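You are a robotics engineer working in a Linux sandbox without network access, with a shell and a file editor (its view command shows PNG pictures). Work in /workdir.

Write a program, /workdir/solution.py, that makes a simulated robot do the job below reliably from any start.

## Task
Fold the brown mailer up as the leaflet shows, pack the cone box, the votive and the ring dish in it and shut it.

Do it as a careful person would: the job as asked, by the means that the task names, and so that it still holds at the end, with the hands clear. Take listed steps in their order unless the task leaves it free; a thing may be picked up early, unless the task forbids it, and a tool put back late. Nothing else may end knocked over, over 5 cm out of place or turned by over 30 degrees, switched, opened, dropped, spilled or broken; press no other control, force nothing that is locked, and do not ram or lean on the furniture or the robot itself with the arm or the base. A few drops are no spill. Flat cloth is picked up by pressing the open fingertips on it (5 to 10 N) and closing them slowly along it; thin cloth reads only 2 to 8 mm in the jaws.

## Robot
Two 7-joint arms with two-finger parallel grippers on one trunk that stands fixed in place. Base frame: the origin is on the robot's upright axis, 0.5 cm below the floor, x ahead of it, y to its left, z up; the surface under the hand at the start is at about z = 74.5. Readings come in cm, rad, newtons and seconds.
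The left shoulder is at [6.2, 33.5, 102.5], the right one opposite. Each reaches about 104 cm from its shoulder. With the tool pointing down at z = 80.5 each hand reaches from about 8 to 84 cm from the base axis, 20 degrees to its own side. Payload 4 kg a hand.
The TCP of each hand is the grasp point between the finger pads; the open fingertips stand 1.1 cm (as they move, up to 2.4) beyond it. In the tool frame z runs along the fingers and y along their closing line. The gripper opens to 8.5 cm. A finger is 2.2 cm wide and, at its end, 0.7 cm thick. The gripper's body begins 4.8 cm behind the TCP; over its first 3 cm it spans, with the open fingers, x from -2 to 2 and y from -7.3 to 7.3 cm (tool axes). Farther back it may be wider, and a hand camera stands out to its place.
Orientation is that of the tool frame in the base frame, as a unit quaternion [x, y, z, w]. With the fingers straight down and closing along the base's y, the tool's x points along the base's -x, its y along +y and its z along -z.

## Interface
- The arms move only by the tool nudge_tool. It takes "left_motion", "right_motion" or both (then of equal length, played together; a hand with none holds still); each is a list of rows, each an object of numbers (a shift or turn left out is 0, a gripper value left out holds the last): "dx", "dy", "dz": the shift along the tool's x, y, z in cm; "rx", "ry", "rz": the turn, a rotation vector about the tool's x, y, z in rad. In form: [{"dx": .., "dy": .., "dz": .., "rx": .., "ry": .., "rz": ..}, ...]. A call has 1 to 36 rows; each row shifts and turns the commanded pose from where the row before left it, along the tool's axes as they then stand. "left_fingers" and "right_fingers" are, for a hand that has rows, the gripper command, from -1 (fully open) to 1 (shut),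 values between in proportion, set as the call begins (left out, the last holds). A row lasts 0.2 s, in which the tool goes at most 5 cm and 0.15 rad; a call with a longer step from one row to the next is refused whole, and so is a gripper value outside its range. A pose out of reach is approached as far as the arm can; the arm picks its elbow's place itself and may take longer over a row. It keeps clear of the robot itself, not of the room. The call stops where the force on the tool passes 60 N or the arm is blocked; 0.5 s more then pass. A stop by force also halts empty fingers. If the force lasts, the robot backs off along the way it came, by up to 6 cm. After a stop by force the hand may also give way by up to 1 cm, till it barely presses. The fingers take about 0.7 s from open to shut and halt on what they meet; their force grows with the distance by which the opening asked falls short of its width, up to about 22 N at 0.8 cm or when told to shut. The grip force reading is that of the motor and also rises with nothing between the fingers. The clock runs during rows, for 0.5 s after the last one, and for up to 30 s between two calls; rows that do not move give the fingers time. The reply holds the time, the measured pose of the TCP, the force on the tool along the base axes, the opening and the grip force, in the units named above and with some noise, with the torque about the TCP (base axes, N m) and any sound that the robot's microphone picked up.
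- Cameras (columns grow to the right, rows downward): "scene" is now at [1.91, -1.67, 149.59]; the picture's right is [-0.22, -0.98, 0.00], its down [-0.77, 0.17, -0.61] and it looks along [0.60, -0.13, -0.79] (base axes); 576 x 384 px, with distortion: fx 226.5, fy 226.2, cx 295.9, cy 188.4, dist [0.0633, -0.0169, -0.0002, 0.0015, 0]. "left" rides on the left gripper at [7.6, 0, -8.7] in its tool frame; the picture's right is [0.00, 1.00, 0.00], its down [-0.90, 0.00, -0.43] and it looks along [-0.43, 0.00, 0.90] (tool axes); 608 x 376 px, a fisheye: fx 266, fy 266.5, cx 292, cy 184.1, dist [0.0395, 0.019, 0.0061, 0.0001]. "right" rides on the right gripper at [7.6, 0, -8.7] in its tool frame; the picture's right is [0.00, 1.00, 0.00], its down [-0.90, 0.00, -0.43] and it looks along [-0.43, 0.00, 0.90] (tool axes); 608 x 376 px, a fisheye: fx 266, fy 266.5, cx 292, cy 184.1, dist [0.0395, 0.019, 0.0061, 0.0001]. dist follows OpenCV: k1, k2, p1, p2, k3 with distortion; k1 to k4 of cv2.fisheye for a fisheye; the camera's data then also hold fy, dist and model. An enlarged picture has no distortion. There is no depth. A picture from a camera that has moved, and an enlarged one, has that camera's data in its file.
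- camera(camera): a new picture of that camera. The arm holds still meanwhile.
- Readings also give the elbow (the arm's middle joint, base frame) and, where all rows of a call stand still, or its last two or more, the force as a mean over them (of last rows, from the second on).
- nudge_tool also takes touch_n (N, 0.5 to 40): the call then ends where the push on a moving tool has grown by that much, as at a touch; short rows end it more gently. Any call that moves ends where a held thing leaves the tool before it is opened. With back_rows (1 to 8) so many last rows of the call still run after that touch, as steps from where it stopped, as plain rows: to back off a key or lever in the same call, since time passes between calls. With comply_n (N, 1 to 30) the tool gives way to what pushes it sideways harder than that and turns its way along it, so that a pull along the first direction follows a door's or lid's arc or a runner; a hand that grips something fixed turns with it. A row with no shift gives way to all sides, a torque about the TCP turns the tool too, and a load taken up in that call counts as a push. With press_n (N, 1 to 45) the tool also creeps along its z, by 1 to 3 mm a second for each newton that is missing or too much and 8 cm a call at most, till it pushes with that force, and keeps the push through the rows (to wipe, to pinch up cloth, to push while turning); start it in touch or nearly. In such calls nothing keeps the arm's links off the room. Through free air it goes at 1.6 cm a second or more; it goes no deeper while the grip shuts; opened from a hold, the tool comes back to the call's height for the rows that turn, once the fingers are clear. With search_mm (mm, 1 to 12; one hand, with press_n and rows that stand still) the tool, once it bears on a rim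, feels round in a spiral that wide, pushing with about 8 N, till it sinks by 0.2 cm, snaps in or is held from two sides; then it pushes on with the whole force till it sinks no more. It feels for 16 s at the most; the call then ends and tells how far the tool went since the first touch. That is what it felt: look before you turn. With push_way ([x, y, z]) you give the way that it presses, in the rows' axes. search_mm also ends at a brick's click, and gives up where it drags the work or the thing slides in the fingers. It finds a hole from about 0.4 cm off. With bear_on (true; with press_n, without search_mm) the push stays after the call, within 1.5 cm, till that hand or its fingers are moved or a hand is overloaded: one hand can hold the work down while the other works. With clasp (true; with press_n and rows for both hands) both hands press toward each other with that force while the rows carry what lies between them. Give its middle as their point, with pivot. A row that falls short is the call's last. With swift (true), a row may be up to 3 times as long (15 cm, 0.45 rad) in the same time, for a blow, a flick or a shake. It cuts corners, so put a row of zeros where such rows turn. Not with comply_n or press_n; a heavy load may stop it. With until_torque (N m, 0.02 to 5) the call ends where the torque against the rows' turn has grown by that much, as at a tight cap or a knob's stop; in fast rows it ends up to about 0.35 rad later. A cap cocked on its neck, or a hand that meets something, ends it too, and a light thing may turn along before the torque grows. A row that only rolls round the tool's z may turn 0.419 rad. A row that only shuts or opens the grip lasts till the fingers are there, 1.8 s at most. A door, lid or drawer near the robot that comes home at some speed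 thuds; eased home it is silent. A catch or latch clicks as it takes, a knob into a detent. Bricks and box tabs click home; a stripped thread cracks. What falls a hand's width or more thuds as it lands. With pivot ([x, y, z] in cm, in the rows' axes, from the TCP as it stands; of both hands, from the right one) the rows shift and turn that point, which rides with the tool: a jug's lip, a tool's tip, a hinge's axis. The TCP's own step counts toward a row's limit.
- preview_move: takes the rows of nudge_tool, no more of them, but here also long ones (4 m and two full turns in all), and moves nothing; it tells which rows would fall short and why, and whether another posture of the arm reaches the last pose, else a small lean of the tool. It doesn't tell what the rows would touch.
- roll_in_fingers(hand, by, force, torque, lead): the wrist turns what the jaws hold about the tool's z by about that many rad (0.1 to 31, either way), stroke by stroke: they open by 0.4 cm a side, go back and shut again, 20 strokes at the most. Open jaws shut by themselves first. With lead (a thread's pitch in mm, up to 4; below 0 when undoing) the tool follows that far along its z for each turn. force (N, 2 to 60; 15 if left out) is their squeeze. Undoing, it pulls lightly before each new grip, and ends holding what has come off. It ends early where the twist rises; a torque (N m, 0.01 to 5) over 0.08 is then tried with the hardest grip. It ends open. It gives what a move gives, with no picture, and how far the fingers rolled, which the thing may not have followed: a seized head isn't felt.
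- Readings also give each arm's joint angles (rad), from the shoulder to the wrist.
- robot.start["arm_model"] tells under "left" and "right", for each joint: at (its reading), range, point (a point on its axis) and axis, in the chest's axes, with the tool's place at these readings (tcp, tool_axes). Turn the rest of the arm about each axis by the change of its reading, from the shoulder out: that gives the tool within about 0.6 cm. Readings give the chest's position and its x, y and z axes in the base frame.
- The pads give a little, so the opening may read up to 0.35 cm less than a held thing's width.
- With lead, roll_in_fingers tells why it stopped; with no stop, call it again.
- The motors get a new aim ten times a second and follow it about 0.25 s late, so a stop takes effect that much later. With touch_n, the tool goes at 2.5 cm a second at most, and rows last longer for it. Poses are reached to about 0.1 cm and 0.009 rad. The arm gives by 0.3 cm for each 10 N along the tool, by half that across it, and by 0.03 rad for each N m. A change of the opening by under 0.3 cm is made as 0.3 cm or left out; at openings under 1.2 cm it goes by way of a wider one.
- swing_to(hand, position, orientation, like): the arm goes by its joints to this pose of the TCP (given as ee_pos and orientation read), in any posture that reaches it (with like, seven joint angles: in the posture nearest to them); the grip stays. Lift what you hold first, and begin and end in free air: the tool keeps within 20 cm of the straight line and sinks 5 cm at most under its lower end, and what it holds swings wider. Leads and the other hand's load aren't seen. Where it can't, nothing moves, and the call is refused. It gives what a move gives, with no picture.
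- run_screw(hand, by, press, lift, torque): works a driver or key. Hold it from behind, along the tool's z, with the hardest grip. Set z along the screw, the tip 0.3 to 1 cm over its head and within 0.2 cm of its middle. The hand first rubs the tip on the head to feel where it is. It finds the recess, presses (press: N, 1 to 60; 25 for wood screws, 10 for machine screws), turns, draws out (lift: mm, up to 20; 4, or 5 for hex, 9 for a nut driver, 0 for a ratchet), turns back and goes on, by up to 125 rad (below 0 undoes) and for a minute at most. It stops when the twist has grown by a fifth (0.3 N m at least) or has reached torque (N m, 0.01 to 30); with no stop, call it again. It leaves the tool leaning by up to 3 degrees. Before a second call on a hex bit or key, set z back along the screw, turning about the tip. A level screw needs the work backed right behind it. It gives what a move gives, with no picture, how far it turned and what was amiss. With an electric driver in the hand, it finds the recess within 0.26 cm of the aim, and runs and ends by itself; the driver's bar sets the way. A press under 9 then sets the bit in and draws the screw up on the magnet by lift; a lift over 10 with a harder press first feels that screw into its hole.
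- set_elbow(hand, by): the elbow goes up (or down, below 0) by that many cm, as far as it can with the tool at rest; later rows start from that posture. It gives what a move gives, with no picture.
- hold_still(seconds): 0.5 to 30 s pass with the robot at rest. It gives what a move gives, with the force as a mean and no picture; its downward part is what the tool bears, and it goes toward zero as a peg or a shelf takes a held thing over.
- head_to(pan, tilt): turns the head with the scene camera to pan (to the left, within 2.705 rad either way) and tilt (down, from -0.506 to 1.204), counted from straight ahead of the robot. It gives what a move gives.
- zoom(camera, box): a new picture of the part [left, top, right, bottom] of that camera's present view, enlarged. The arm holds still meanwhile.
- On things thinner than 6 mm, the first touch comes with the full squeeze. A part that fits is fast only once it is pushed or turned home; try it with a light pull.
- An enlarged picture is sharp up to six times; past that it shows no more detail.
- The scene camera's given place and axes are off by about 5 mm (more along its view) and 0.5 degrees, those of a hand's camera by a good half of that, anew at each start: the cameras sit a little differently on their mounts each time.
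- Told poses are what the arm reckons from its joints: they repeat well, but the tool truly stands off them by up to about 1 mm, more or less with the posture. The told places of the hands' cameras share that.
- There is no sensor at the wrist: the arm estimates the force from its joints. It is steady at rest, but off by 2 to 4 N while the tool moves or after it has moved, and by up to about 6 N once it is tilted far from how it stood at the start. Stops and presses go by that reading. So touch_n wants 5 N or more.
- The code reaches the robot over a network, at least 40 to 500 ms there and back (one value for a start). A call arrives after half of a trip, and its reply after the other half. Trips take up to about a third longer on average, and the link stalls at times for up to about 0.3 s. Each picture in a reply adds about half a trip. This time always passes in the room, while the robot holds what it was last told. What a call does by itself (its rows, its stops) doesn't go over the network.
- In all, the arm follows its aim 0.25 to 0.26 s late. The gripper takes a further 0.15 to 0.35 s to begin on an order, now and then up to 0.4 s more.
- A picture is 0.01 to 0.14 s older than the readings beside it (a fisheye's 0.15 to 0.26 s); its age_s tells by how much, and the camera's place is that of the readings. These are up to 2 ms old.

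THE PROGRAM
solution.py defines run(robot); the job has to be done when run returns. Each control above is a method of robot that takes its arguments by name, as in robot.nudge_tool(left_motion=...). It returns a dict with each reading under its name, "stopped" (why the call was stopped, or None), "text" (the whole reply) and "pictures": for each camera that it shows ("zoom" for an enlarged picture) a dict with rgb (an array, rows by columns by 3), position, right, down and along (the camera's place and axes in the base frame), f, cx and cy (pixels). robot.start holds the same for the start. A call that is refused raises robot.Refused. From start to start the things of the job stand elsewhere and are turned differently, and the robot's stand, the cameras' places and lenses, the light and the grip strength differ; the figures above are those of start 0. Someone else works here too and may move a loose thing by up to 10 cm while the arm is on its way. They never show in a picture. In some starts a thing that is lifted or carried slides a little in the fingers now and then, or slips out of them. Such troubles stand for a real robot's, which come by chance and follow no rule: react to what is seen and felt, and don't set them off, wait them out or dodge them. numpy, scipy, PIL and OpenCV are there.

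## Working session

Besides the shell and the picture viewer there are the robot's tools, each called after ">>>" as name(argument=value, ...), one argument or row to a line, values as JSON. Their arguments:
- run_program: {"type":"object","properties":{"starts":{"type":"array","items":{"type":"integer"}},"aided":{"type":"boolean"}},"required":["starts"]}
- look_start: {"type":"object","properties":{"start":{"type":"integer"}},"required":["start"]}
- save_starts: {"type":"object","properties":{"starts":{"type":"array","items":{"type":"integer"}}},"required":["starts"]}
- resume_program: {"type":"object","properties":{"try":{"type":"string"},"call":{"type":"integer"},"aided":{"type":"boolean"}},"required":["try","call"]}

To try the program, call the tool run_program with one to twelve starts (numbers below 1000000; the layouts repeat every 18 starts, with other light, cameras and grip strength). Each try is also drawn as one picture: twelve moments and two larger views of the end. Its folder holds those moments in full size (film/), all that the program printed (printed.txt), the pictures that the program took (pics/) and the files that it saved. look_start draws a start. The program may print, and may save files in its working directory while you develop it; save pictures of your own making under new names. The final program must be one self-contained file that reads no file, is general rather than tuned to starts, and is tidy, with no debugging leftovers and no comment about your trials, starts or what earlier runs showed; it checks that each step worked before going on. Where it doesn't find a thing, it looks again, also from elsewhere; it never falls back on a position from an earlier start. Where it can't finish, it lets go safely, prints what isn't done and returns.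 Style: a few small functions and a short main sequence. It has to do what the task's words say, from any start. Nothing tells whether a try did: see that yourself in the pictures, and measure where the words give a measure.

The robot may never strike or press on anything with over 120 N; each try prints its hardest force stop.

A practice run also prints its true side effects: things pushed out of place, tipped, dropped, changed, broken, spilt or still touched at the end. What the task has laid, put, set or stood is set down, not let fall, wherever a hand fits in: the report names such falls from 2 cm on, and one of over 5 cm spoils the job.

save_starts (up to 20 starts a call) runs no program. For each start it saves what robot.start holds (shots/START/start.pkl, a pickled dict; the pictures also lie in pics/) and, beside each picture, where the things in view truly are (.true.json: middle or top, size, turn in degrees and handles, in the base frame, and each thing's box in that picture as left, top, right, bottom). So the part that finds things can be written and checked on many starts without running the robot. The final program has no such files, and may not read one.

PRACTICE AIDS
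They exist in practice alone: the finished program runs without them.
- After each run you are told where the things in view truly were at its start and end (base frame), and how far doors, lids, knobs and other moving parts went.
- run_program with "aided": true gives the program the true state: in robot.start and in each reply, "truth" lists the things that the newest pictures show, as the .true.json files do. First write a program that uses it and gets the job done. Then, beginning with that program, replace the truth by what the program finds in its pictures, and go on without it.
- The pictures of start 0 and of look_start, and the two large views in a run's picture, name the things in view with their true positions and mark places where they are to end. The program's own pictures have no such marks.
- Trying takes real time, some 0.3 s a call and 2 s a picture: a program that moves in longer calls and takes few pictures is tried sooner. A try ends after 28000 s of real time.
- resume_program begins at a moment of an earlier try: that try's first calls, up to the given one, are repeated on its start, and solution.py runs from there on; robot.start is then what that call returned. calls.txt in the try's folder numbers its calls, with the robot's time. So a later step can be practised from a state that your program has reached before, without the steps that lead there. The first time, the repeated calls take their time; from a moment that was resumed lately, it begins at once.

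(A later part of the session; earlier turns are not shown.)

>>> run_program(
  starts=[342,343,344,345,346,347,348,349,350,351,352,353],
)

```text
start 342: the program ran to its end; ended at 1363 s after 602 calls; force stops 0; side effects: none; picture: runs/120_start342/film.png
truly, at the start (base frame, cm): brown mailer middle [46.7, -16.1, 74.7], turned -86.0 degrees; cone box middle [60.7, -36.4, 75.6], turned -120.0 degrees; brown mailer inside top [47.1, -16.1, 74.9], turned -86.0 degrees; votive middle [53.0, 10.9, 75.7], turned -176.0 degrees; ring dish middle [70.8, -34.3, 75.5], turned 152.0 degrees; brown mailer left front ear middle [36.7, -4.8, 74.7], turned to -0.0 degrees (shut 90.0, open 0.0); brown mailer left wall top middle [45.5, -0.1, 74.7], turned to 0.0 degrees (shut 90.0, open 0.0); brown mailer left inner wall middle [45.2, 3.2, 74.7], turned to 0.0 degrees (shut 90.0, open 0.0); brown mailer left outer wall middle [45.7, -3.5, 74.7], turned to 0.0 degrees (shut 90.0, open 0.0); drain pin middle [42.8, 18.7, 77.4], turned -89.0 degrees; brown mailer front wall middle [37.5, -16.8, 74.7], turned to 0.0 degrees (shut 90.0, open 0.0); drain pin middle [47.6, 18.8, 77.4], turned -89.0 degrees; brown mailer left back ear middle [54.8, -3.5, 74.7], turned to 0.0 degrees (shut 90.0, open 0.0); pin block middle [47.6, 18.8, 75.7], turned -89.0 degrees; drain pin middle [52.4, 18.9, 77.4], turned -89.0 degrees; brown mailer right inner wall middle [48.1, -35.4, 74.7], turned to 0.0 degrees (shut 90.0, open 0.0)
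truly, at the end (base frame, cm): brown mailer left wall top middle [52.1, 3.2, 80.8], turned to 93.1 degrees (shut 90.0, open 0.0); brown mailer left lid wing middle [52.2, 2.3, 78.3], turned to 90.8 degrees (shut 90.0, open 0.0); brown mailer left outer wall middle [52.1, 3.5, 77.8], turned to 89.6 degrees (shut 90.0, open 0.0); brown mailer left inner wall middle [52.2, 2.8, 77.8], turned to 86.2 degrees (shut 90.0, open 0.0); brown mailer lid middle [53.2, -6.0, 80.6], turned to 91.0 degrees (shut 90.0, open 0.0); drain pin middle [47.6, 18.8, 77.4], turned -89.0 degrees; drain pin middle [52.4, 18.9, 77.4], turned -89.0 degrees; drain pin middle [42.8, 18.7, 77.4], turned -89.0 degrees; pin block middle [47.6, 18.8, 75.7], turned -89.0 degrees; brown mailer front wall middle [47.0, -6.7, 77.8], turned to 89.1 degrees (shut 90.0, open 0.0); brown mailer tuck flap middle [47.3, -6.7, 77.7], turned to 88.6 degrees (shut 90.0, open 0.0); brown mailer back wall middle [59.2, -5.4, 77.8], turned to 91.2 degrees (shut 90.0, open 0.0); thumb nut middle [62.0, 19.6, 75.5], turned 91.0 degrees; planter core middle [45.4, 26.2, 76.8], turned 91.0 degrees; planter core middle [53.4, 26.4, 76.8], turned 91.0 degrees; brown mailer right wall top middle [54.1, -15.3, 80.8], turned to 88.0 degrees (shut 90.0, open 0.0)
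truly, parts that move: brown mailer left front ear turns from 90 (shut) to 0 (open) degrees: -0 at the start, -1.4 to 147.2 on the way, 89.5 at the end; brown mailer left wall top turns from 90 (shut) to 0 (open) degrees: 0 at the start, 0 to 94.5 on the way, 93.1 at the end; brown mailer left inner wall turns from 90 (shut) to 0 (open) degrees: 0 at the start, 0 to 116.3 on the way, 86.2 at the end; brown mailer left outer wall turns from 90 (shut) to 0 (open) degrees: 0 at the start, 0 to 90.4 on the way, 89.6 at the end; brown mailer front wall turns from 90 (shut) to 0 (open) degrees: 0 at the start, 0 to 135 on the way, 89.1 at the end; brown mailer left back ear turns from 90 (shut) to 0 (open) degrees: 0 at the start, 0 to 156.6 on the way, 89.5 at the end; brown mailer right inner wall turns from 90 (shut) to 0 (open) degrees: 0 at the start, 0 to 121.5 on the way, 91.3 at the end; brown mailer right wall top turns from 90 (shut) to 0 (open) degrees: 0 at the start, 0 to 93.2 on the way, 88 at the end
The mailer is folded, packed and shut.

start 343: the program ran to its end; ended at 1274 s after 573 calls; force stops 0; side effects: none; picture: runs/120_start343/film.png
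truly, at the start (base frame, cm): brown mailer middle [36.2, -20.2, 73.8], turned -128.0 degrees; cone box middle [62.1, -47.0, 74.6], turned -87.0 degrees; brown mailer inside top [36.5, -20.4, 73.9], turned -128.0 degrees; votive middle [62.3, -8.4, 74.7], turned -137.0 degrees; ring dish middle [40.0, -49.4, 74.5], turned 12.0 degrees; brown mailer left front ear middle [36.3, -5.2, 73.8], turned to -0.0 degrees (shut 90.0, open 0.0); brown mailer left wall top middle [46.0, -7.5, 73.8], turned to 0.0 degrees (shut 90.0, open 0.0); brown mailer left outer wall middle [43.9, -10.2, 73.8], turned to 0.0 degrees (shut 90.0, open 0.0); brown mailer left inner wall middle [48.0, -4.9, 73.8], turned to 0.0 degrees (shut 90.0, open 0.0); drain pin middle [44.1, 13.1, 76.4], turned -99.0 degrees; drain pin middle [48.9, 12.4, 76.4], turned -99.0 degrees; brown mailer front wall middle [28.9, -14.6, 73.8], turned to 0.0 degrees (shut 90.0, open 0.0); brown mailer right lid wing middle [44.2, -39.9, 73.8], turned to 0.0 degrees (shut 90.0, open 0.0); pin block middle [48.9, 12.4, 74.7], turned -99.0 degrees; drain pin middle [53.6, 11.7, 76.4], turned -99.0 degrees; brown mailer left back ear middle [50.7, -16.3, 73.8], turned to 0.0 degrees (shut 90.0, open 0.0)
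truly, at the end (base frame, cm): brown mailer right wall top middle [50.4, -18.0, 79.9], turned to 85.6 degrees (shut 90.0, open 0.0); brown mailer right outer wall middle [50.4, -18.3, 76.9], turned to 89.6 degrees (shut 90.0, open 0.0); brown mailer right lid wing middle [50.2, -17.1, 77.4], turned to 91.9 degrees (shut 90.0, open 0.0); brown mailer right inner wall middle [50.3, -17.6, 77.0], turned to 93.7 degrees (shut 90.0, open 0.0); brown mailer lid middle [49.0, -8.8, 79.7], turned to 91.0 degrees (shut 90.0, open 0.0); brown mailer front wall middle [42.9, -9.8, 76.8], turned to 89.1 degrees (shut 90.0, open 0.0); brown mailer tuck flap middle [43.2, -9.7, 76.7], turned to 88.6 degrees (shut 90.0, open 0.0); brown mailer back wall middle [55.0, -7.9, 76.9], turned to 91.3 degrees (shut 90.0, open 0.0); drain pin middle [44.1, 13.1, 76.4], turned -99.0 degrees; drain pin middle [48.9, 12.6, 76.5], turned -97.0 degrees; brown mailer left wall top middle [47.6, 0.3, 79.9], turned to 93.3 degrees (shut 90.0, open 0.0); brown mailer left lid wing middle [47.7, -0.6, 77.4], turned to 92.5 degrees (shut 90.0, open 0.0); drain pin middle [53.6, 11.7, 76.4], turned -99.0 degrees; planter core middle [48.0, 20.1, 75.8], turned 81.0 degrees; pin block middle [48.9, 12.4, 74.7], turned -99.0 degrees; brown mailer left inner wall middle [47.6, 0.0, 76.9], turned to 86.0 degrees (shut 90.0, open 0.0)
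truly, parts that move: brown mailer left front ear turns from 90 (shut) to 0 (open) degrees: -0 at the start, -3.6 to 148.9 on the way, 89.5 at the end; brown mailer left wall top turns from 90 (shut) to 0 (open) degrees: 0 at the start, 0 to 94.9 on the way, 93.3 at the end; brown mailer left outer wall turns from 90 (shut) to 0 (open) degrees: 0 at the start, 0 to 90.5 on the way, 89.6 at the end; brown mailer left inner wall turns from 90 (shut) to 0 (open) degrees: 0 at the start, 0 to 135.2 on the way, 86 at the end; brown mailer front wall turns from 90 (shut) to 0 (open) degrees: 0 at the start, 0 to 136.3 on the way, 89.1 at the end; brown mailer right lid wing turns from 90 (shut) to 0 (open) degrees: 0 at the start, -1.1 to 156.2 on the way, 91.9 at the end; brown mailer left back ear turns from 90 (shut) to 0 (open) degrees: 0 at the start, 0 to 154.3 on the way, 89.5 at the end; brown mailer right back ear turns from 90 (shut) to 0 (open) degrees: 0 at the start, 0 to 156.8 on the way, 89.5 at the end
The mailer is folded, packed and shut.

start 344: the program ran to its end; ended at 1470 s after 591 calls; force stops 0; side effects: none; picture: runs/120_start344/film.png
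truly, at the start (base frame, cm): brown mailer middle [39.8, -21.0, 74.2], turned -97.0 degrees; cone box middle [55.8, -46.1, 75.0], turned 127.0 degrees; brown mailer inside top [40.2, -21.1, 74.3], turned -97.0 degrees; votive middle [68.1, 9.2, 75.1], turned 174.0 degrees; ring dish middle [70.2, -41.7, 74.9], turned -87.0 degrees; brown mailer right front ear middle [29.4, -31.9, 74.2], turned to -0.0 degrees (shut 90.0, open 0.0); drain pin middle [53.2, 15.6, 76.8], turned -88.0 degrees; drain pin middle [48.4, 15.5, 76.8], turned -88.0 degrees; brown mailer right wall top middle [38.0, -37.0, 74.2], turned to 0.0 degrees (shut 90.0, open 0.0); brown mailer right outer wall middle [38.4, -33.6, 74.2], turned to 0.0 degrees (shut 90.0, open 0.0); brown mailer right inner wall middle [37.6, -40.3, 74.2], turned to 0.0 degrees (shut 90.0, open 0.0); drain pin middle [43.6, 15.3, 76.8], turned -88.0 degrees; pin block middle [48.4, 15.5, 75.1], turned -88.0 degrees; brown mailer left inner wall middle [42.0, -1.8, 74.2], turned to 0.0 degrees (shut 90.0, open 0.0); brown mailer left back ear middle [50.2, -10.2, 74.2], turned to 0.0 degrees (shut 90.0, open 0.0); brown mailer front wall middle [30.7, -20.0, 74.2], turned to 0.0 degrees (shut 90.0, open 0.0)
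truly, at the end (base frame, cm): brown mailer left wall top middle [52.4, 5.3, 80.3], turned to 90.5 degrees (shut 90.0, open 0.0); brown mailer left outer wall middle [52.4, 5.6, 77.2], turned to 89.6 degrees (shut 90.0, open 0.0); brown mailer left lid wing middle [52.5, 4.3, 77.8], turned to 92.4 degrees (shut 90.0, open 0.0); brown mailer left inner wall middle [52.4, 4.9, 77.3], turned to 88.9 degrees (shut 90.0, open 0.0); drain pin middle [48.4, 15.5, 76.8], turned -88.0 degrees; drain pin middle [53.2, 15.6, 76.8], turned -88.0 degrees; drain pin middle [43.6, 15.3, 76.8], turned -88.0 degrees; pin block middle [48.4, 15.5, 75.1], turned -88.0 degrees; brown mailer lid middle [53.3, -4.0, 80.0], turned to 91.0 degrees (shut 90.0, open 0.0); brown mailer front wall middle [47.1, -4.6, 77.2], turned to 89.1 degrees (shut 90.0, open 0.0); brown mailer tuck flap middle [47.4, -4.5, 77.1], turned to 88.6 degrees (shut 90.0, open 0.0); planter core middle [46.1, 22.9, 76.2], turned 92.0 degrees; planter core middle [54.1, 23.2, 76.2], turned 92.0 degrees; brown mailer back wall middle [59.3, -3.4, 77.2], turned to 91.3 degrees (shut 90.0, open 0.0); thumb nut middle [62.8, 16.4, 74.9], turned 92.0 degrees; planter core middle [38.1, 22.6, 76.2], turned 92.0 degrees
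truly, parts that move: brown mailer right front ear turns from 90 (shut) to 0 (open) degrees: -0 at the start, -4.5 to 150.6 on the way, 89.5 at the end; brown mailer right wall top turns from 90 (shut) to 0 (open) degrees: 0 at the start, 0 to 92.8 on the way, 88.3 at the end; brown mailer right outer wall turns from 90 (shut) to 0 (open) degrees: 0 at the start, -0.3 to 90.4 on the way, 89.6 at the end; brown mailer right inner wall turns from 90 (shut) to 0 (open) degrees: 0 at the start, 0 to 118.2 on the way, 91 at the end; brown mailer left inner wall turns from 90 (shut) to 0 (open) degrees: 0 at the start, 0 to 134.5 on the way, 88.9 at the end; brown mailer left back ear turns from 90 (shut) to 0 (open) degrees: 0 at the start, 0 to 154.4 on the way, 89.5 at the end; brown mailer front wall turns from 90 (shut) to 0 (open) degrees: 0 at the start, 0 to 136.9 on the way, 89.1 at the end; brown mailer left wall top turns from 90 (shut) to 0 (open) degrees: 0 at the start, 0 to 91.9 on the way, 90.5 at the end
The mailer is folded, packed and shut.

start 345: the program ran to its end; ended at 1477 s after 563 calls; force stops 0; side effects: none; picture: runs/120_start345/film.png
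truly, at the start (base frame, cm): brown mailer middle [47.5, -6.5, 74.4], turned -77.0 degrees; cone box middle [65.1, -30.7, 75.3], turned -91.0 degrees; brown mailer inside top [47.9, -6.4, 74.6], turned -77.0 degrees; votive middle [73.3, 18.2, 75.4], turned 12.0 degrees; ring dish middle [73.1, -26.3, 75.2], turned 15.0 degrees; drain pin middle [53.0, 26.3, 77.1], turned -85.0 degrees; drain pin middle [48.3, 25.8, 77.1], turned -85.0 degrees; drain pin middle [43.5, 25.4, 77.1], turned -85.0 degrees; brown mailer left back ear middle [53.8, 7.2, 74.4], turned to 0.0 degrees (shut 90.0, open 0.0); pin block middle [48.3, 25.8, 75.4], turned -85.0 degrees; brown mailer left inner wall middle [43.3, 12.4, 74.4], turned to 0.0 degrees (shut 90.0, open 0.0); brown mailer left wall top middle [44.0, 9.2, 74.4], turned to 0.0 degrees (shut 90.0, open 0.0); brown mailer right inner wall middle [51.7, -25.4, 74.4], turned to 0.0 degrees (shut 90.0, open 0.0); brown mailer left outer wall middle [44.8, 5.9, 74.4], turned to 0.0 degrees (shut 90.0, open 0.0); brown mailer right wall top middle [51.0, -22.1, 74.4], turned to 0.0 degrees (shut 90.0, open 0.0); brown mailer left lid wing middle [63.1, 8.0, 74.4], turned to 0.0 degrees (shut 90.0, open 0.0)
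truly, at the end (base frame, cm): brown mailer left wall top middle [52.7, 5.1, 80.6], turned to 87.3 degrees (shut 90.0, open 0.0); brown mailer left lid wing middle [52.8, 4.3, 78.1], turned to 89.4 degrees (shut 90.0, open 0.0); brown mailer left outer wall middle [52.7, 5.4, 77.5], turned to 89.6 degrees (shut 90.0, open 0.0); brown mailer left inner wall middle [52.7, 4.7, 77.6], turned to 92.0 degrees (shut 90.0, open 0.0); brown mailer lid middle [53.6, -4.1, 80.3], turned to 90.9 degrees (shut 90.0, open 0.0); brown mailer front wall middle [47.4, -4.7, 77.5], turned to 89.1 degrees (shut 90.0, open 0.0); brown mailer tuck flap middle [47.7, -4.7, 77.4], turned to 88.7 degrees (shut 90.0, open 0.0); brown mailer back wall middle [59.6, -3.6, 77.5], turned to 91.2 degrees (shut 90.0, open 0.0); drain pin middle [48.3, 25.8, 77.1], turned -85.0 degrees; drain pin middle [43.5, 25.4, 77.1], turned -85.0 degrees; drain pin middle [53.0, 26.3, 77.1], turned -85.0 degrees; pin block middle [48.3, 25.8, 75.4], turned -85.0 degrees; brown mailer right wall top middle [54.4, -13.4, 80.6], turned to 86.6 degrees (shut 90.0, open 0.0); brown mailer right lid wing middle [54.3, -12.5, 78.1], turned to 91.7 degrees (shut 90.0, open 0.0); brown mailer right inner wall middle [54.4, -13.0, 77.6], turned to 92.7 degrees (shut 90.0, open 0.0); brown mailer right outer wall middle [54.5, -13.7, 77.5], turned to 89.6 degrees (shut 90.0, open 0.0)
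truly, parts that move: brown mailer left back ear turns from 90 (shut) to 0 (open) degrees: 0 at the start, 0 to 155.2 on the way, 89.5 at the end; brown mailer left inner wall turns from 90 (shut) to 0 (open) degrees: 0 at the start, 0 to 116.7 on the way, 92 at the end; brown mailer left wall top turns from 90 (shut) to 0 (open) degrees: 0 at the start, 0 to 88.7 on the way, 87.3 at the end; brown mailer right inner wall turns from 90 (shut) to 0 (open) degrees: 0 at the start, 0 to 122.1 on the way, 92.7 at the end; brown mailer left outer wall turns from 90 (shut) to 0 (open) degrees: 0 at the start, 0 to 90.4 on the way, 89.6 at the end; brown mailer right wall top turns from 90 (shut) to 0 (open) degrees: 0 at the start, 0 to 91.6 on the way, 86.6 at the end; brown mailer left lid wing turns from 90 (shut) to 0 (open) degrees: 0 at the start, 0 to 153.4 on the way, 89.4 at the end; brown mailer left front ear turns from 90 (shut) to 0 (open) degrees: -0 at the start, -1.6 to 148.9 on the way, 89.5 at the end
The mailer is folded, packed and shut.

start 346: the program ran to its end; ended at 1389 s after 594 calls; force stops 0; side effects: none; picture: runs/120_start346/film.png
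truly, at the start (base frame, cm): brown mailer middle [45.5, -16.1, 75.0], turned -107.0 degrees; cone box middle [51.3, -48.5, 75.8], turned -43.0 degrees; brown mailer inside top [45.9, -16.2, 75.1], turned -107.0 degrees; votive middle [70.4, -2.8, 75.9], turned -164.0 degrees; ring dish middle [64.6, -42.7, 75.7], turned 109.0 degrees; brown mailer left front ear middle [40.4, -2.0, 75.0], turned to -0.0 degrees (shut 90.0, open 0.0); drain pin middle [49.3, 11.2, 77.6], turned -101.0 degrees; brown mailer left wall top middle [50.3, -0.8, 75.0], turned to 0.0 degrees (shut 90.0, open 0.0); brown mailer left outer wall middle [49.3, -4.0, 75.0], turned to 0.0 degrees (shut 90.0, open 0.0); brown mailer left inner wall middle [51.3, 2.4, 75.0], turned to 0.0 degrees (shut 90.0, open 0.0); drain pin middle [54.0, 10.3, 77.6], turned -101.0 degrees; brown mailer front wall middle [36.8, -13.4, 75.0], turned to 0.0 degrees (shut 90.0, open 0.0); planter core middle [45.6, 19.6, 77.0], turned 79.0 degrees; pin block middle [54.0, 10.3, 75.9], turned -101.0 degrees; drain pin middle [58.7, 9.4, 77.6], turned -101.0 degrees; brown mailer right inner wall middle [39.8, -34.6, 75.0], turned to 0.0 degrees (shut 90.0, open 0.0)
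truly, at the end (base frame, cm): brown mailer right wall top middle [55.2, -18.5, 81.1], turned to 84.9 degrees (shut 90.0, open 0.0); brown mailer right outer wall middle [55.2, -18.9, 78.1], turned to 89.6 degrees (shut 90.0, open 0.0); brown mailer right lid wing middle [55.1, -17.6, 78.6], turned to 93.5 degrees (shut 90.0, open 0.0); brown mailer right inner wall middle [55.1, -18.2, 78.1], turned to 94.4 degrees (shut 90.0, open 0.0); brown mailer lid middle [54.4, -9.3, 80.9], turned to 90.9 degrees (shut 90.0, open 0.0); brown mailer front wall middle [48.2, -9.8, 78.0], turned to 89.1 degrees (shut 90.0, open 0.0); brown mailer tuck flap middle [48.5, -9.8, 77.9], turned to 88.6 degrees (shut 90.0, open 0.0); brown mailer back wall middle [60.4, -8.8, 78.1], turned to 91.3 degrees (shut 90.0, open 0.0); drain pin middle [54.0, 10.4, 77.6], turned -102.0 degrees; drain pin middle [49.3, 11.4, 77.6], turned -102.0 degrees; brown mailer left wall top middle [53.6, -0.1, 81.1], turned to 86.6 degrees (shut 90.0, open 0.0); planter core middle [53.4, 18.0, 77.0], turned 79.0 degrees; drain pin middle [58.7, 9.4, 77.6], turned -102.0 degrees; brown mailer left lid wing middle [53.6, -1.0, 78.6], turned to 92.2 degrees (shut 90.0, open 0.0); pin block middle [54.0, 10.4, 75.9], turned -102.0 degrees; brown mailer left inner wall middle [53.6, -0.4, 78.1], turned to 92.7 degrees (shut 90.0, open 0.0)
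truly, parts that move: brown mailer left front ear turns from 90 (shut) to 0 (open) degrees: -0 at the start, -4.1 to 149.6 on the way, 89.5 at the end; brown mailer left wall top turns from 90 (shut) to 0 (open) degrees: 0 at the start, -0.1 to 87.9 on the way, 86.6 at the end; brown mailer left outer wall turns from 90 (shut) to 0 (open) degrees: 0 at the start, 0 to 90.5 on the way, 89.6 at the end; brown mailer left inner wall turns from 90 (shut) to 0 (open) degrees: 0 at the start, 0 to 122 on the way, 92.7 at the end; brown mailer front wall turns from 90 (shut) to 0 (open) degrees: 0 at the start, 0 to 136.6 on the way, 89.1 at the end; brown mailer right inner wall turns from 90 (shut) to 0 (open) degrees: 0 at the start, 0 to 121.2 on the way, 94.4 at the end; brown mailer right wall top turns from 90 (shut) to 0 (open) degrees: 0 at the start, -0.2 to 90.8 on the way, 84.9 at the end; brown mailer right outer wall turns from 90 (shut) to 0 (open) degrees: 0 at the start, 0 to 90.5 on the way, 89.6 at the end
The mailer is folded, packed and shut.

start 347: the program ran to its end; ended at 1528 s after 566 calls; force stops 0; side effects: none; picture: runs/120_start347/film.png
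truly, at the start (base frame, cm): brown mailer middle [45.1, -9.6, 74.0], turned -103.0 degrees; cone box middle [41.7, -38.2, 74.9], turned -147.0 degrees; brown mailer inside top [45.5, -9.7, 74.2], turned -103.0 degrees; votive middle [73.7, 4.0, 75.0], turned 145.0 degrees; ring dish middle [71.6, -35.9, 74.8], turned 98.0 degrees; brown mailer left front ear middle [38.9, 4.1, 74.0], turned to -0.0 degrees (shut 90.0, open 0.0); brown mailer front wall middle [36.1, -7.5, 74.0], turned to 0.0 degrees (shut 90.0, open 0.0); brown mailer left outer wall middle [47.9, 2.7, 74.0], turned to 0.0 degrees (shut 90.0, open 0.0); brown mailer left wall top middle [48.6, 6.1, 74.0], turned to 0.0 degrees (shut 90.0, open 0.0); brown mailer left inner wall middle [49.4, 9.3, 74.0], turned to 0.0 degrees (shut 90.0, open 0.0); drain pin middle [46.0, 20.8, 76.7], turned -90.0 degrees; drain pin middle [50.8, 20.8, 76.7], turned -90.0 degrees; brown mailer left back ear middle [56.6, 0.1, 74.0], turned to 0.0 degrees (shut 90.0, open 0.0); pin block middle [50.8, 20.8, 75.0], turned -90.0 degrees; brown mailer back wall middle [54.1, -11.6, 74.0], turned to -0.0 degrees (shut 90.0, open 0.0); brown mailer right front ear middle [33.6, -19.3, 74.0], turned to -0.0 degrees (shut 90.0, open 0.0)
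truly, at the end (base frame, cm): brown mailer left wall top middle [52.5, 5.0, 80.1], turned to 91.9 degrees (shut 90.0, open 0.0); brown mailer left lid wing middle [52.6, 4.2, 77.6], turned to 91.9 degrees (shut 90.0, open 0.0); brown mailer left outer wall middle [52.5, 5.4, 77.1], turned to 89.6 degrees (shut 90.0, open 0.0); brown mailer left inner wall middle [52.5, 4.7, 77.1], turned to 87.5 degrees (shut 90.0, open 0.0); brown mailer lid middle [53.3, -4.2, 79.9], turned to 91.0 degrees (shut 90.0, open 0.0); drain pin middle [50.8, 20.8, 76.7], turned -90.0 degrees; drain pin middle [46.0, 20.8, 76.7], turned -90.0 degrees; drain pin middle [55.6, 20.8, 76.7], turned -90.0 degrees; pin block middle [50.8, 20.8, 75.0], turned -90.0 degrees; brown mailer front wall middle [47.1, -4.7, 77.0], turned to 89.1 degrees (shut 90.0, open 0.0); brown mailer tuck flap middle [47.4, -4.7, 77.0], turned to 88.6 degrees (shut 90.0, open 0.0); brown mailer back wall middle [59.3, -3.7, 77.1], turned to 91.3 degrees (shut 90.0, open 0.0); planter core middle [48.8, 28.3, 76.1], turned 90.0 degrees; brown mailer right wall top middle [54.0, -13.4, 80.1], turned to 87.0 degrees (shut 90.0, open 0.0); planter core middle [56.8, 28.3, 76.1], turned 90.0 degrees; thumb nut middle [65.3, 21.3, 74.8], turned 90.0 degrees
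truly, parts that move: brown mailer left front ear turns from 90 (shut) to 0 (open) degrees: -0 at the start, -2.9 to 148.5 on the way, 89.5 at the end; brown mailer front wall turns from 90 (shut) to 0 (open) degrees: 0 at the start, 0 to 135.9 on the way, 89.1 at the end; brown mailer left outer wall turns from 90 (shut) to 0 (open) degrees: 0 at the start, 0 to 90.5 on the way, 89.6 at the end; brown mailer left wall top turns from 90 (shut) to 0 (open) degrees: 0 at the start, 0 to 93.3 on the way, 91.9 at the end; brown mailer left inner wall turns from 90 (shut) to 0 (open) degrees: 0 at the start, 0 to 122.9 on the way, 87.5 at the end; brown mailer left back ear turns from 90 (shut) to 0 (open) degrees: 0 at the start, 0 to 155.8 on the way, 89.5 at the end; brown mailer back wall turns from 90 (shut) to 0 (open) degrees: -0 at the start, -0 to 92.2 on the way, 91.3 at the end; brown mailer right front ear turns from 90 (shut) to 0 (open) degrees: -0 at the start, -2.9 to 149.7 on the way, 89.5 at the end
The mailer is folded, packed and shut.

start 348: the program ran to its end; ended at 1339 s after 565 calls; force stops 0; side effects: none; picture: runs/120_start348/film.png
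truly, at the start (base frame, cm): brown mailer middle [39.6, -19.4, 73.9], turned -88.0 degrees; cone box middle [50.7, -41.0, 74.7], turned 99.0 degrees; brown mailer inside top [40.0, -19.4, 74.0], turned -88.0 degrees; votive middle [56.5, 5.1, 74.8], turned 164.0 degrees; ring dish middle [59.7, -38.9, 74.6], turned 136.0 degrees; brown mailer left wall top middle [39.1, -3.4, 73.9], turned to 0.0 degrees (shut 90.0, open 0.0); brown mailer left outer wall middle [39.2, -6.8, 73.9], turned to 0.0 degrees (shut 90.0, open 0.0); brown mailer left inner wall middle [38.9, 0.0, 73.9], turned to 0.0 degrees (shut 90.0, open 0.0); brown mailer left front ear middle [30.1, -7.7, 73.9], turned to -0.0 degrees (shut 90.0, open 0.0); brown mailer left back ear middle [48.3, -7.1, 73.9], turned to 0.0 degrees (shut 90.0, open 0.0); brown mailer right front ear middle [31.0, -31.7, 73.9], turned to -0.0 degrees (shut 90.0, open 0.0); brown mailer front wall middle [30.5, -19.7, 73.9], turned to 0.0 degrees (shut 90.0, open 0.0); brown mailer right outer wall middle [40.1, -32.0, 73.9], turned to 0.0 degrees (shut 90.0, open 0.0); brown mailer back wall middle [48.8, -19.1, 73.9], turned to -0.0 degrees (shut 90.0, open 0.0); brown mailer right wall top middle [40.2, -35.4, 73.9], turned to 0.0 degrees (shut 90.0, open 0.0); brown mailer right inner wall middle [40.3, -38.7, 73.9], turned to 0.0 degrees (shut 90.0, open 0.0)
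truly, at the end (base frame, cm): brown mailer right wall top middle [54.9, -21.1, 80.0], turned to 82.9 degrees (shut 90.0, open 0.0); brown mailer right outer wall middle [54.9, -21.5, 77.0], turned to 89.6 degrees (shut 90.0, open 0.0); brown mailer right lid wing middle [54.8, -20.3, 77.5], turned to 91.4 degrees (shut 90.0, open 0.0); brown mailer right inner wall middle [54.8, -20.7, 77.1], turned to 96.3 degrees (shut 90.0, open 0.0); brown mailer lid middle [54.1, -11.9, 79.8], turned to 91.0 degrees (shut 90.0, open 0.0); brown mailer tuck flap middle [48.2, -12.4, 76.8], turned to 88.6 degrees (shut 90.0, open 0.0); brown mailer front wall middle [47.9, -12.4, 76.9], turned to 89.1 degrees (shut 90.0, open 0.0); brown mailer back wall middle [60.1, -11.3, 77.0], turned to 91.3 degrees (shut 90.0, open 0.0); brown mailer left wall top middle [53.2, -2.7, 80.0], turned to 86.2 degrees (shut 90.0, open 0.0); brown mailer left lid wing middle [53.3, -3.5, 77.5], turned to 90.4 degrees (shut 90.0, open 0.0); brown mailer left inner wall middle [53.2, -3.0, 77.0], turned to 93.1 degrees (shut 90.0, open 0.0); drain pin middle [48.7, 20.3, 76.5], turned -93.0 degrees; brown mailer left outer wall middle [53.2, -2.3, 77.0], turned to 89.6 degrees (shut 90.0, open 0.0); drain pin middle [43.9, 20.5, 76.5], turned -93.0 degrees; thumb nut middle [58.4, 20.3, 74.6], turned 87.0 degrees; pin block middle [43.9, 20.5, 74.8], turned -93.0 degrees
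truly, parts that move: brown mailer left wall top turns from 90 (shut) to 0 (open) degrees: 0 at the start, 0 to 86.5 on the way, 86.2 at the end; brown mailer left outer wall turns from 90 (shut) to 0 (open) degrees: 0 at the start, 0 to 90.5 on the way, 89.6 at the end; brown mailer left inner wall turns from 90 (shut) to 0 (open) degrees: 0 at the start, 0 to 107.5 on the way, 93.1 at the end; brown mailer left front ear turns from 90 (shut) to 0 (open) degrees: -0 at the start, -3.2 to 147.9 on the way, 89.5 at the end; brown mailer left back ear turns from 90 (shut) to 0 (open) degrees: 0 at the start, 0 to 157.3 on the way, 89.5 at the end; brown mailer right front ear turns from 90 (shut) to 0 (open) degrees: -0 at the start, -3.2 to 149.9 on the way, 89.5 at the end; brown mailer front wall turns from 90 (shut) to 0 (open) degrees: 0 at the start, 0 to 136.1 on the way, 89.1 at the end; brown mailer right outer wall turns from 90 (shut) to 0 (open) degrees: 0 at the start, -0.1 to 90.5 on the way, 89.6 at the end
The mailer is folded, packed and shut.

start 349: the program ran to its end; ended at 1440 s after 603 calls; force stops 0; side effects: none; picture: runs/120_start349/film.png
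truly, at the start (base frame, cm): brown mailer middle [47.3, -18.9, 74.3], turned -95.0 degrees; cone box middle [54.2, -47.5, 75.1], turned 7.0 degrees; brown mailer inside top [47.7, -19.0, 74.4], turned -95.0 degrees; votive middle [71.0, 9.0, 75.2], turned -123.0 degrees; ring dish middle [65.0, -42.0, 75.0], turned -172.0 degrees; brown mailer left front ear middle [39.2, -6.3, 74.3], turned to -0.0 degrees (shut 90.0, open 0.0); brown mailer left inner wall middle [48.8, 0.4, 74.3], turned to 0.0 degrees (shut 90.0, open 0.0); brown mailer left wall top middle [48.6, -2.9, 74.3], turned to 0.0 degrees (shut 90.0, open 0.0); drain pin middle [48.3, 17.7, 76.9], turned -92.0 degrees; brown mailer left outer wall middle [48.3, -6.3, 74.3], turned to 0.0 degrees (shut 90.0, open 0.0); drain pin middle [53.1, 17.5, 76.9], turned -92.0 degrees; brown mailer right inner wall middle [45.8, -38.2, 74.3], turned to 0.0 degrees (shut 90.0, open 0.0); brown mailer right wall top middle [46.1, -34.9, 74.3], turned to 0.0 degrees (shut 90.0, open 0.0); pin block middle [53.1, 17.5, 75.2], turned -92.0 degrees; planter core middle [43.4, 25.5, 76.3], turned 88.0 degrees; brown mailer right outer wall middle [46.3, -31.5, 74.3], turned to 0.0 degrees (shut 90.0, open 0.0)
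truly, at the end (base frame, cm): brown mailer left wall top middle [52.7, 5.1, 80.4], turned to 85.7 degrees (shut 90.0, open 0.0); brown mailer left outer wall middle [52.7, 5.4, 77.3], turned to 89.6 degrees (shut 90.0, open 0.0); brown mailer left lid wing middle [52.8, 4.1, 77.9], turned to 93.8 degrees (shut 90.0, open 0.0); brown mailer left inner wall middle [52.8, 4.7, 77.4], turned to 93.6 degrees (shut 90.0, open 0.0); drain pin middle [48.3, 17.7, 76.9], turned -92.0 degrees; drain pin middle [53.1, 17.5, 76.9], turned -92.0 degrees; pin block middle [53.1, 17.5, 75.2], turned -92.0 degrees; brown mailer lid middle [53.6, -4.1, 80.1], turned to 91.0 degrees (shut 90.0, open 0.0); drain pin middle [57.9, 17.3, 76.9], turned -92.0 degrees; brown mailer front wall middle [47.4, -4.7, 77.3], turned to 89.1 degrees (shut 90.0, open 0.0); brown mailer tuck flap middle [47.7, -4.7, 77.2], turned to 88.6 degrees (shut 90.0, open 0.0); brown mailer back wall middle [59.7, -3.6, 77.3], turned to 91.3 degrees (shut 90.0, open 0.0); planter core middle [51.4, 25.1, 76.3], turned 88.0 degrees; planter core middle [43.4, 25.5, 76.3], turned 88.0 degrees; planter core middle [59.4, 24.8, 76.3], turned 88.0 degrees; brown mailer right wall top middle [54.4, -13.4, 80.4], turned to 84.1 degrees (shut 90.0, open 0.0)
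truly, parts that move: brown mailer left front ear turns from 90 (shut) to 0 (open) degrees: -0 at the start, -3.1 to 148.4 on the way, 89.5 at the end; brown mailer left inner wall turns from 90 (shut) to 0 (open) degrees: 0 at the start, 0 to 111.2 on the way, 93.6 at the end; brown mailer left wall top turns from 90 (shut) to 0 (open) degrees: 0 at the start, -0.1 to 87.1 on the way, 85.7 at the end; brown mailer left outer wall turns from 90 (shut) to 0 (open) degrees: 0 at the start, 0 to 90.4 on the way, 89.6 at the end; brown mailer right inner wall turns from 90 (shut) to 0 (open) degrees: 0 at the start, 0 to 121.3 on the way, 95.2 at the end; brown mailer right wall top turns from 90 (shut) to 0 (open) degrees: 0 at the start, 0 to 89.6 on the way, 84.1 at the end; brown mailer right outer wall turns from 90 (shut) to 0 (open) degrees: 0 at the start, 0 to 90.4 on the way, 89.6 at the end; brown mailer left back ear turns from 90 (shut) to 0 (open) degrees: 0 at the start, 0 to 156 on the way, 89.5 at the end
The mailer is folded, packed and shut.

start 350: the program ran to its end; ended at 1482 s after 585 calls; force stops 0; side effects: none; picture: runs/120_start350/film.png
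truly, at the start (base frame, cm): brown mailer middle [33.3, -9.2, 74.6], turned -106.0 degrees; cone box middle [54.7, -34.8, 75.4], turned -14.0 degrees; brown mailer inside top [33.7, -9.3, 74.7], turned -106.0 degrees; votive middle [56.6, 5.5, 75.5], turned -136.0 degrees; ring dish middle [45.1, -40.0, 75.3], turned -51.0 degrees; brown mailer right inner wall middle [27.8, -27.7, 74.6], turned to 0.0 degrees (shut 90.0, open 0.0); brown mailer right back ear middle [38.6, -23.2, 74.6], turned to 0.0 degrees (shut 90.0, open 0.0); brown mailer right wall top middle [28.8, -24.6, 74.6], turned to 0.0 degrees (shut 90.0, open 0.0); brown mailer right lid wing middle [47.9, -24.7, 74.6], turned to 0.0 degrees (shut 90.0, open 0.0); brown mailer left lid wing middle [53.9, -4.1, 74.6], turned to 0.0 degrees (shut 90.0, open 0.0); brown mailer right outer wall middle [29.7, -21.3, 74.6], turned to 0.0 degrees (shut 90.0, open 0.0); brown mailer left back ear middle [45.4, -0.3, 74.6], turned to 0.0 degrees (shut 90.0, open 0.0); mailer leaflet middle [76.1, -12.7, 87.7], turned -88.0 degrees; brown mailer lid middle [50.8, -14.3, 74.6], turned to -0.0 degrees (shut 90.0, open 0.0); brown mailer back wall middle [42.1, -11.8, 74.6], turned to -0.0 degrees (shut 90.0, open 0.0); brown mailer tuck flap middle [59.1, -16.8, 74.6], turned to -0.0 degrees (shut 90.0, open 0.0)
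truly, at the end (base frame, cm): brown mailer right wall top middle [52.6, -21.1, 80.7], turned to 84.2 degrees (shut 90.0, open 0.0); brown mailer right outer wall middle [52.6, -21.4, 77.7], turned to 89.6 degrees (shut 90.0, open 0.0); brown mailer right lid wing middle [52.5, -20.2, 78.2], turned to 92.1 degrees (shut 90.0, open 0.0); brown mailer right inner wall middle [52.6, -20.7, 77.7], turned to 95.1 degrees (shut 90.0, open 0.0); brown mailer lid middle [51.8, -11.9, 80.4], turned to 90.9 degrees (shut 90.0, open 0.0); brown mailer tuck flap middle [45.9, -12.4, 77.5], turned to 88.6 degrees (shut 90.0, open 0.0); brown mailer front wall middle [45.6, -12.4, 77.6], turned to 89.1 degrees (shut 90.0, open 0.0); brown mailer back wall middle [57.8, -11.3, 77.6], turned to 91.3 degrees (shut 90.0, open 0.0); brown mailer left wall top middle [51.0, -2.6, 80.7], turned to 86.9 degrees (shut 90.0, open 0.0); brown mailer left lid wing middle [51.0, -3.5, 78.2], turned to 91.2 degrees (shut 90.0, open 0.0); brown mailer left inner wall middle [51.0, -3.0, 77.7], turned to 92.4 degrees (shut 90.0, open 0.0); brown mailer left outer wall middle [50.9, -2.3, 77.7], turned to 89.6 degrees (shut 90.0, open 0.0); drain pin middle [43.5, 21.3, 77.2], turned -90.0 degrees; thumb nut middle [53.2, 21.8, 75.3], turned 90.0 degrees; drain pin middle [38.7, 21.3, 77.2], turned -90.0 degrees; mailer leaflet middle [76.1, -12.7, 87.7], turned -88.0 degrees
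truly, parts that move: brown mailer right inner wall turns from 90 (shut) to 0 (open) degrees: 0 at the start, 0 to 117.2 on the way, 95.1 at the end; brown mailer right back ear turns from 90 (shut) to 0 (open) degrees: 0 at the start, 0 to 156.8 on the way, 89.5 at the end; brown mailer right wall top turns from 90 (shut) to 0 (open) degrees: 0 at the start, 0 to 89.4 on the way, 84.2 at the end; brown mailer right lid wing turns from 90 (shut) to 0 (open) degrees: 0 at the start, -1.6 to 156.8 on the way, 92.1 at the end; brown mailer left lid wing turns from 90 (shut) to 0 (open) degrees: 0 at the start, 0 to 154.9 on the way, 91.2 at the end; brown mailer right outer wall turns from 90 (shut) to 0 (open) degrees: 0 at the start, 0 to 90.4 on the way, 89.6 at the end; brown mailer left back ear turns from 90 (shut) to 0 (open) degrees: 0 at the start, 0 to 156.4 on the way, 89.5 at the end; brown mailer lid turns from 90 (shut) to 0 (open) degrees: -0 at the start, -3.1 to 91 on the way, 90.9 at the end
The mailer is folded, packed and shut.

start 351: the program ran to its end; ended at 1339 s after 553 calls; force stops 0; side effects: none; picture: runs/120_start351/film.png
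truly, at the start (base frame, cm): brown mailer middle [43.4, -7.1, 73.4], turned -122.0 degrees; cone box middle [41.3, -32.3, 74.2], turned -119.0 degrees; brown mailer inside top [43.8, -7.3, 73.5], turned -122.0 degrees; votive middle [67.3, 8.1, 74.3], turned -25.0 degrees; ring dish middle [73.6, -31.7, 74.1], turned -14.0 degrees; brown mailer left front ear middle [42.1, 7.9, 73.4], turned to -0.0 degrees (shut 90.0, open 0.0); brown mailer left outer wall middle [50.2, 3.6, 73.4], turned to 0.0 degrees (shut 90.0, open 0.0); brown mailer left wall top middle [52.0, 6.5, 73.4], turned to 0.0 degrees (shut 90.0, open 0.0); brown mailer left inner wall middle [53.8, 9.3, 73.4], turned to 0.0 degrees (shut 90.0, open 0.0); brown mailer front wall middle [35.7, -2.2, 73.4], turned to 0.0 degrees (shut 90.0, open 0.0); drain pin middle [44.0, 23.5, 76.0], turned -88.0 degrees; drain pin middle [48.8, 23.7, 76.0], turned -88.0 degrees; brown mailer left back ear middle [57.5, -1.8, 73.4], turned to 0.0 degrees (shut 90.0, open 0.0); drain pin middle [53.6, 23.9, 76.0], turned -88.0 degrees; brown mailer right lid wing middle [53.3, -25.9, 73.4], turned to 0.0 degrees (shut 90.0, open 0.0); pin block middle [48.8, 23.7, 74.3], turned -88.0 degrees
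truly, at the end (base frame, cm): brown mailer middle [54.3, -6.6, 73.4], turned -82.0 degrees; brown mailer left wall top middle [53.0, 2.6, 79.5], turned to 89.7 degrees (shut 90.0, open 0.0); brown mailer left outer wall middle [53.0, 2.9, 76.5], turned to 89.5 degrees (shut 90.0, open 0.0); brown mailer left lid wing middle [53.2, 1.6, 77.0], turned to 94.2 degrees (shut 90.0, open 0.0); brown mailer left inner wall middle [53.1, 2.2, 76.5], turned to 89.6 degrees (shut 90.0, open 0.0); brown mailer lid middle [54.3, -6.6, 79.2], turned to 91.0 degrees (shut 90.0, open 0.0); brown mailer front wall middle [48.2, -7.5, 76.4], turned to 89.1 degrees (shut 90.0, open 0.0); brown mailer tuck flap middle [48.5, -7.4, 76.3], turned to 88.6 degrees (shut 90.0, open 0.0); brown mailer back wall middle [60.3, -5.8, 76.4], turned to 91.3 degrees (shut 90.0, open 0.0); drain pin middle [48.8, 23.7, 76.0], turned -88.0 degrees; drain pin middle [44.0, 23.5, 76.0], turned -88.0 degrees; drain pin middle [53.6, 23.9, 76.0], turned -88.0 degrees; pin block middle [48.8, 23.7, 74.3], turned -88.0 degrees; brown mailer right wall top middle [55.6, -15.8, 79.5], turned to 85.3 degrees (shut 90.0, open 0.0); brown mailer right lid wing middle [55.5, -14.9, 77.0], turned to 91.6 degrees (shut 90.0, open 0.0); brown mailer right inner wall middle [55.5, -15.4, 76.5], turned to 94.0 degrees (shut 90.0, open 0.0)
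truly, parts that move: brown mailer left front ear turns from 90 (shut) to 0 (open) degrees: -0 at the start, -4.4 to 148.1 on the way, 89.5 at the end; brown mailer left outer wall turns from 90 (shut) to 0 (open) degrees: 0 at the start, 0 to 90.5 on the way, 89.5 at the end; brown mailer left wall top turns from 90 (shut) to 0 (open) degrees: 0 at the start, 0 to 91.1 on the way, 89.7 at the end; brown mailer left inner wall turns from 90 (shut) to 0 (open) degrees: 0 at the start, 0 to 133.2 on the way, 89.6 at the end; brown mailer front wall turns from 90 (shut) to 0 (open) degrees: 0 at the start, 0 to 136.8 on the way, 89.1 at the end; brown mailer left back ear turns from 90 (shut) to 0 (open) degrees: 0 at the start, 0 to 155.9 on the way, 89.5 at the end; brown mailer right lid wing turns from 90 (shut) to 0 (open) degrees: 0 at the start, -1.2 to 155.1 on the way, 91.6 at the end; brown mailer right back ear turns from 90 (shut) to 0 (open) degrees: 0 at the start, 0 to 155.5 on the way, 89.5 at the end
The mailer is folded, packed and shut.

start 352: the program ran to its end; ended at 1372 s after 588 calls; force stops 0; side effects: none; picture: runs/120_start352/film.png
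truly, at the start (base frame, cm): brown mailer middle [55.3, 20.2, 73.5], turned -71.0 degrees; cone box middle [76.7, 5.9, 74.3], turned 61.0 degrees; brown mailer inside top [55.7, 20.3, 73.6], turned -71.0 degrees; votive middle [57.6, 50.2, 74.4], turned -74.0 degrees; ring dish middle [89.3, 14.1, 74.2], turned 92.0 degrees; brown mailer right inner wall middle [61.5, 1.8, 73.5], turned to 0.0 degrees (shut 90.0, open 0.0); brown mailer left inner wall middle [49.2, 38.5, 73.5], turned to 0.0 degrees (shut 90.0, open 0.0); drain pin middle [45.8, 52.5, 76.1], turned -58.0 degrees; brown mailer left wall top middle [50.2, 35.4, 73.5], turned to 0.0 degrees (shut 90.0, open 0.0); brown mailer left back ear middle [60.1, 34.4, 73.5], turned to 0.0 degrees (shut 90.0, open 0.0); brown mailer right front ear middle [50.5, 5.9, 73.5], turned to -0.0 degrees (shut 90.0, open 0.0); drain pin middle [41.7, 49.9, 76.1], turned -58.0 degrees; brown mailer right wall top middle [60.4, 5.0, 73.5], turned to 0.0 degrees (shut 90.0, open 0.0); brown mailer left outer wall middle [51.3, 32.2, 73.5], turned to 0.0 degrees (shut 90.0, open 0.0); pin block middle [41.7, 49.9, 74.4], turned -58.0 degrees; drain pin middle [37.7, 47.4, 76.1], turned -58.0 degrees
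truly, at the end (base frame, cm): brown mailer left wall top middle [54.4, 21.5, 79.6], turned to 86.2 degrees (shut 90.0, open 0.0); brown mailer left lid wing middle [54.5, 20.6, 77.1], turned to 91.2 degrees (shut 90.0, open 0.0); brown mailer left outer wall middle [54.4, 21.8, 76.6], turned to 89.6 degrees (shut 90.0, open 0.0); brown mailer left inner wall middle [54.5, 21.1, 76.6], turned to 93.1 degrees (shut 90.0, open 0.0); brown mailer lid middle [55.4, 12.3, 79.3], turned to 91.0 degrees (shut 90.0, open 0.0); brown mailer front wall middle [49.3, 11.6, 76.5], turned to 89.1 degrees (shut 90.0, open 0.0); brown mailer tuck flap middle [49.6, 11.6, 76.4], turned to 88.6 degrees (shut 90.0, open 0.0); brown mailer back wall middle [61.5, 12.9, 76.5], turned to 91.3 degrees (shut 90.0, open 0.0); brown mailer right wall top middle [56.4, 3.0, 79.7], turned to 78.2 degrees (shut 90.0, open 0.0); brown mailer right lid wing middle [56.3, 3.8, 77.1], turned to 89.0 degrees (shut 90.0, open 0.0); brown mailer right inner wall middle [56.4, 3.4, 76.7], turned to 100.9 degrees (shut 90.0, open 0.0); brown mailer right outer wall middle [56.5, 2.7, 76.6], turned to 89.7 degrees (shut 90.0, open 0.0); pin block middle [41.7, 49.9, 74.4], turned -58.0 degrees; thumb nut middle [53.7, 58.1, 74.2], turned 122.0 degrees; planter core middle [36.0, 55.2, 75.5], turned 122.0 degrees; planter core middle [29.3, 50.9, 75.5], turned 122.0 degrees
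truly, parts that move: brown mailer right inner wall turns from 90 (shut) to 0 (open) degrees: 0 at the start, 0 to 121.9 on the way, 100.9 at the end; brown mailer left inner wall turns from 90 (shut) to 0 (open) degrees: 0 at the start, 0 to 109.5 on the way, 93.1 at the end; brown mailer left wall top turns from 90 (shut) to 0 (open) degrees: 0 at the start, 0 to 87.6 on the way, 86.2 at the end; brown mailer left back ear turns from 90 (shut) to 0 (open) degrees: 0 at the start, 0 to 157.6 on the way, 89.6 at the end; brown mailer right front ear turns from 90 (shut) to 0 (open) degrees: -0 at the start, -0.3 to 147.5 on the way, 89.6 at the end; brown mailer right wall top turns from 90 (shut) to 0 (open) degrees: 0 at the start, -0.1 to 82.2 on the way, 78.2 at the end; brown mailer left outer wall turns from 90 (shut) to 0 (open) degrees: 0 at the start, 0 to 90.4 on the way, 89.6 at the end; brown mailer left front ear turns from 90 (shut) to 0 (open) degrees: -0 at the start, -0.3 to 150 on the way, 89.5 at the end
The mailer is folded, packed and shut.

start 353: the program ran to its end; ended at 1333 s after 559 calls; force stops 0; side effects: none; picture: runs/120_start353/film.png
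truly, at the start (base frame, cm): brown mailer middle [43.4, -7.4, 74.2], turned -67.0 degrees; cone box middle [65.3, -31.1, 75.1], turned -107.0 degrees; brown mailer inside top [43.8, -7.2, 74.4], turned -67.0 degrees; votive middle [56.4, 24.3, 75.2], turned 99.0 degrees; ring dish middle [76.2, -14.6, 75.0], turned 99.0 degrees; brown mailer right front ear middle [39.7, -21.9, 74.2], turned to -0.0 degrees (shut 90.0, open 0.0); brown mailer right wall top middle [49.6, -22.2, 74.2], turned to 0.0 degrees (shut 90.0, open 0.0); brown mailer right outer wall middle [48.3, -19.0, 74.2], turned to 0.0 degrees (shut 90.0, open 0.0); brown mailer right inner wall middle [50.9, -25.2, 74.2], turned to 0.0 degrees (shut 90.0, open 0.0); brown mailer left back ear middle [47.1, 7.2, 74.2], turned to 0.0 degrees (shut 90.0, open 0.0); brown mailer left inner wall middle [35.9, 10.5, 74.2], turned to 0.0 degrees (shut 90.0, open 0.0); drain pin middle [40.5, 29.3, 76.9], turned -77.0 degrees; brown mailer left wall top middle [37.2, 7.4, 74.2], turned to 0.0 degrees (shut 90.0, open 0.0); drain pin middle [45.2, 30.4, 76.9], turned -77.0 degrees; brown mailer front wall middle [35.0, -10.9, 74.2], turned to 0.0 degrees (shut 90.0, open 0.0); brown mailer left outer wall middle [38.5, 4.3, 74.2], turned to 0.0 degrees (shut 90.0, open 0.0)
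truly, at the end (base frame, cm): brown mailer middle [54.0, -4.2, 74.2], turned -85.0 degrees; brown mailer inside top [54.4, -4.2, 74.4], turned -85.0 degrees; brown mailer left wall top middle [53.2, 5.0, 80.3], turned to 92.7 degrees (shut 90.0, open 0.0); brown mailer left outer wall middle [53.2, 5.3, 77.3], turned to 89.6 degrees (shut 90.0, open 0.0); brown mailer left lid wing middle [53.3, 4.0, 77.8], turned to 94.5 degrees (shut 90.0, open 0.0); brown mailer left inner wall middle [53.2, 4.6, 77.3], turned to 86.6 degrees (shut 90.0, open 0.0); brown mailer lid middle [54.0, -4.2, 80.1], turned to 91.0 degrees (shut 90.0, open 0.0); brown mailer front wall middle [47.8, -4.8, 77.3], turned to 89.1 degrees (shut 90.0, open 0.0); brown mailer tuck flap middle [48.1, -4.7, 77.2], turned to 88.6 degrees (shut 90.0, open 0.0); brown mailer back wall middle [60.0, -3.7, 77.3], turned to 91.3 degrees (shut 90.0, open 0.0); brown mailer right wall top middle [54.8, -13.5, 80.3], turned to 87.4 degrees (shut 90.0, open 0.0); brown mailer right lid wing middle [54.7, -12.5, 77.8], turned to 93.5 degrees (shut 90.0, open 0.0); brown mailer right outer wall middle [54.8, -13.8, 77.3], turned to 89.6 degrees (shut 90.0, open 0.0); brown mailer right inner wall middle [54.7, -13.1, 77.4], turned to 91.9 degrees (shut 90.0, open 0.0); drain pin middle [45.2, 30.4, 76.9], turned -77.0 degrees; drain pin middle [40.5, 29.3, 76.9], turned -77.0 degrees
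truly, parts that move: brown mailer right front ear turns from 90 (shut) to 0 (open) degrees: -0 at the start, -6.7 to 148.6 on the way, 89.5 at the end; brown mailer right wall top turns from 90 (shut) to 0 (open) degrees: 0 at the start, 0 to 93.9 on the way, 87.4 at the end; brown mailer right outer wall turns from 90 (shut) to 0 (open) degrees: 0 at the start, 0 to 90.4 on the way, 89.6 at the end; brown mailer right inner wall turns from 90 (shut) to 0 (open) degrees: 0 at the start, 0 to 116.5 on the way, 91.9 at the end; brown mailer left back ear turns from 90 (shut) to 0 (open) degrees: 0 at the start, 0 to 158.9 on the way, 89.5 at the end; brown mailer left inner wall turns from 90 (shut) to 0 (open) degrees: 0 at the start, 0 to 107.9 on the way, 86.6 at the end; brown mailer left wall top turns from 90 (shut) to 0 (open) degrees: 0 at the start, 0 to 94.1 on the way, 92.7 at the end; brown mailer front wall turns from 90 (shut) to 0 (open) degrees: 0 at the start, 0 to 138 on the way, 89.1 at the end
The mailer is folded, packed and shut.
```

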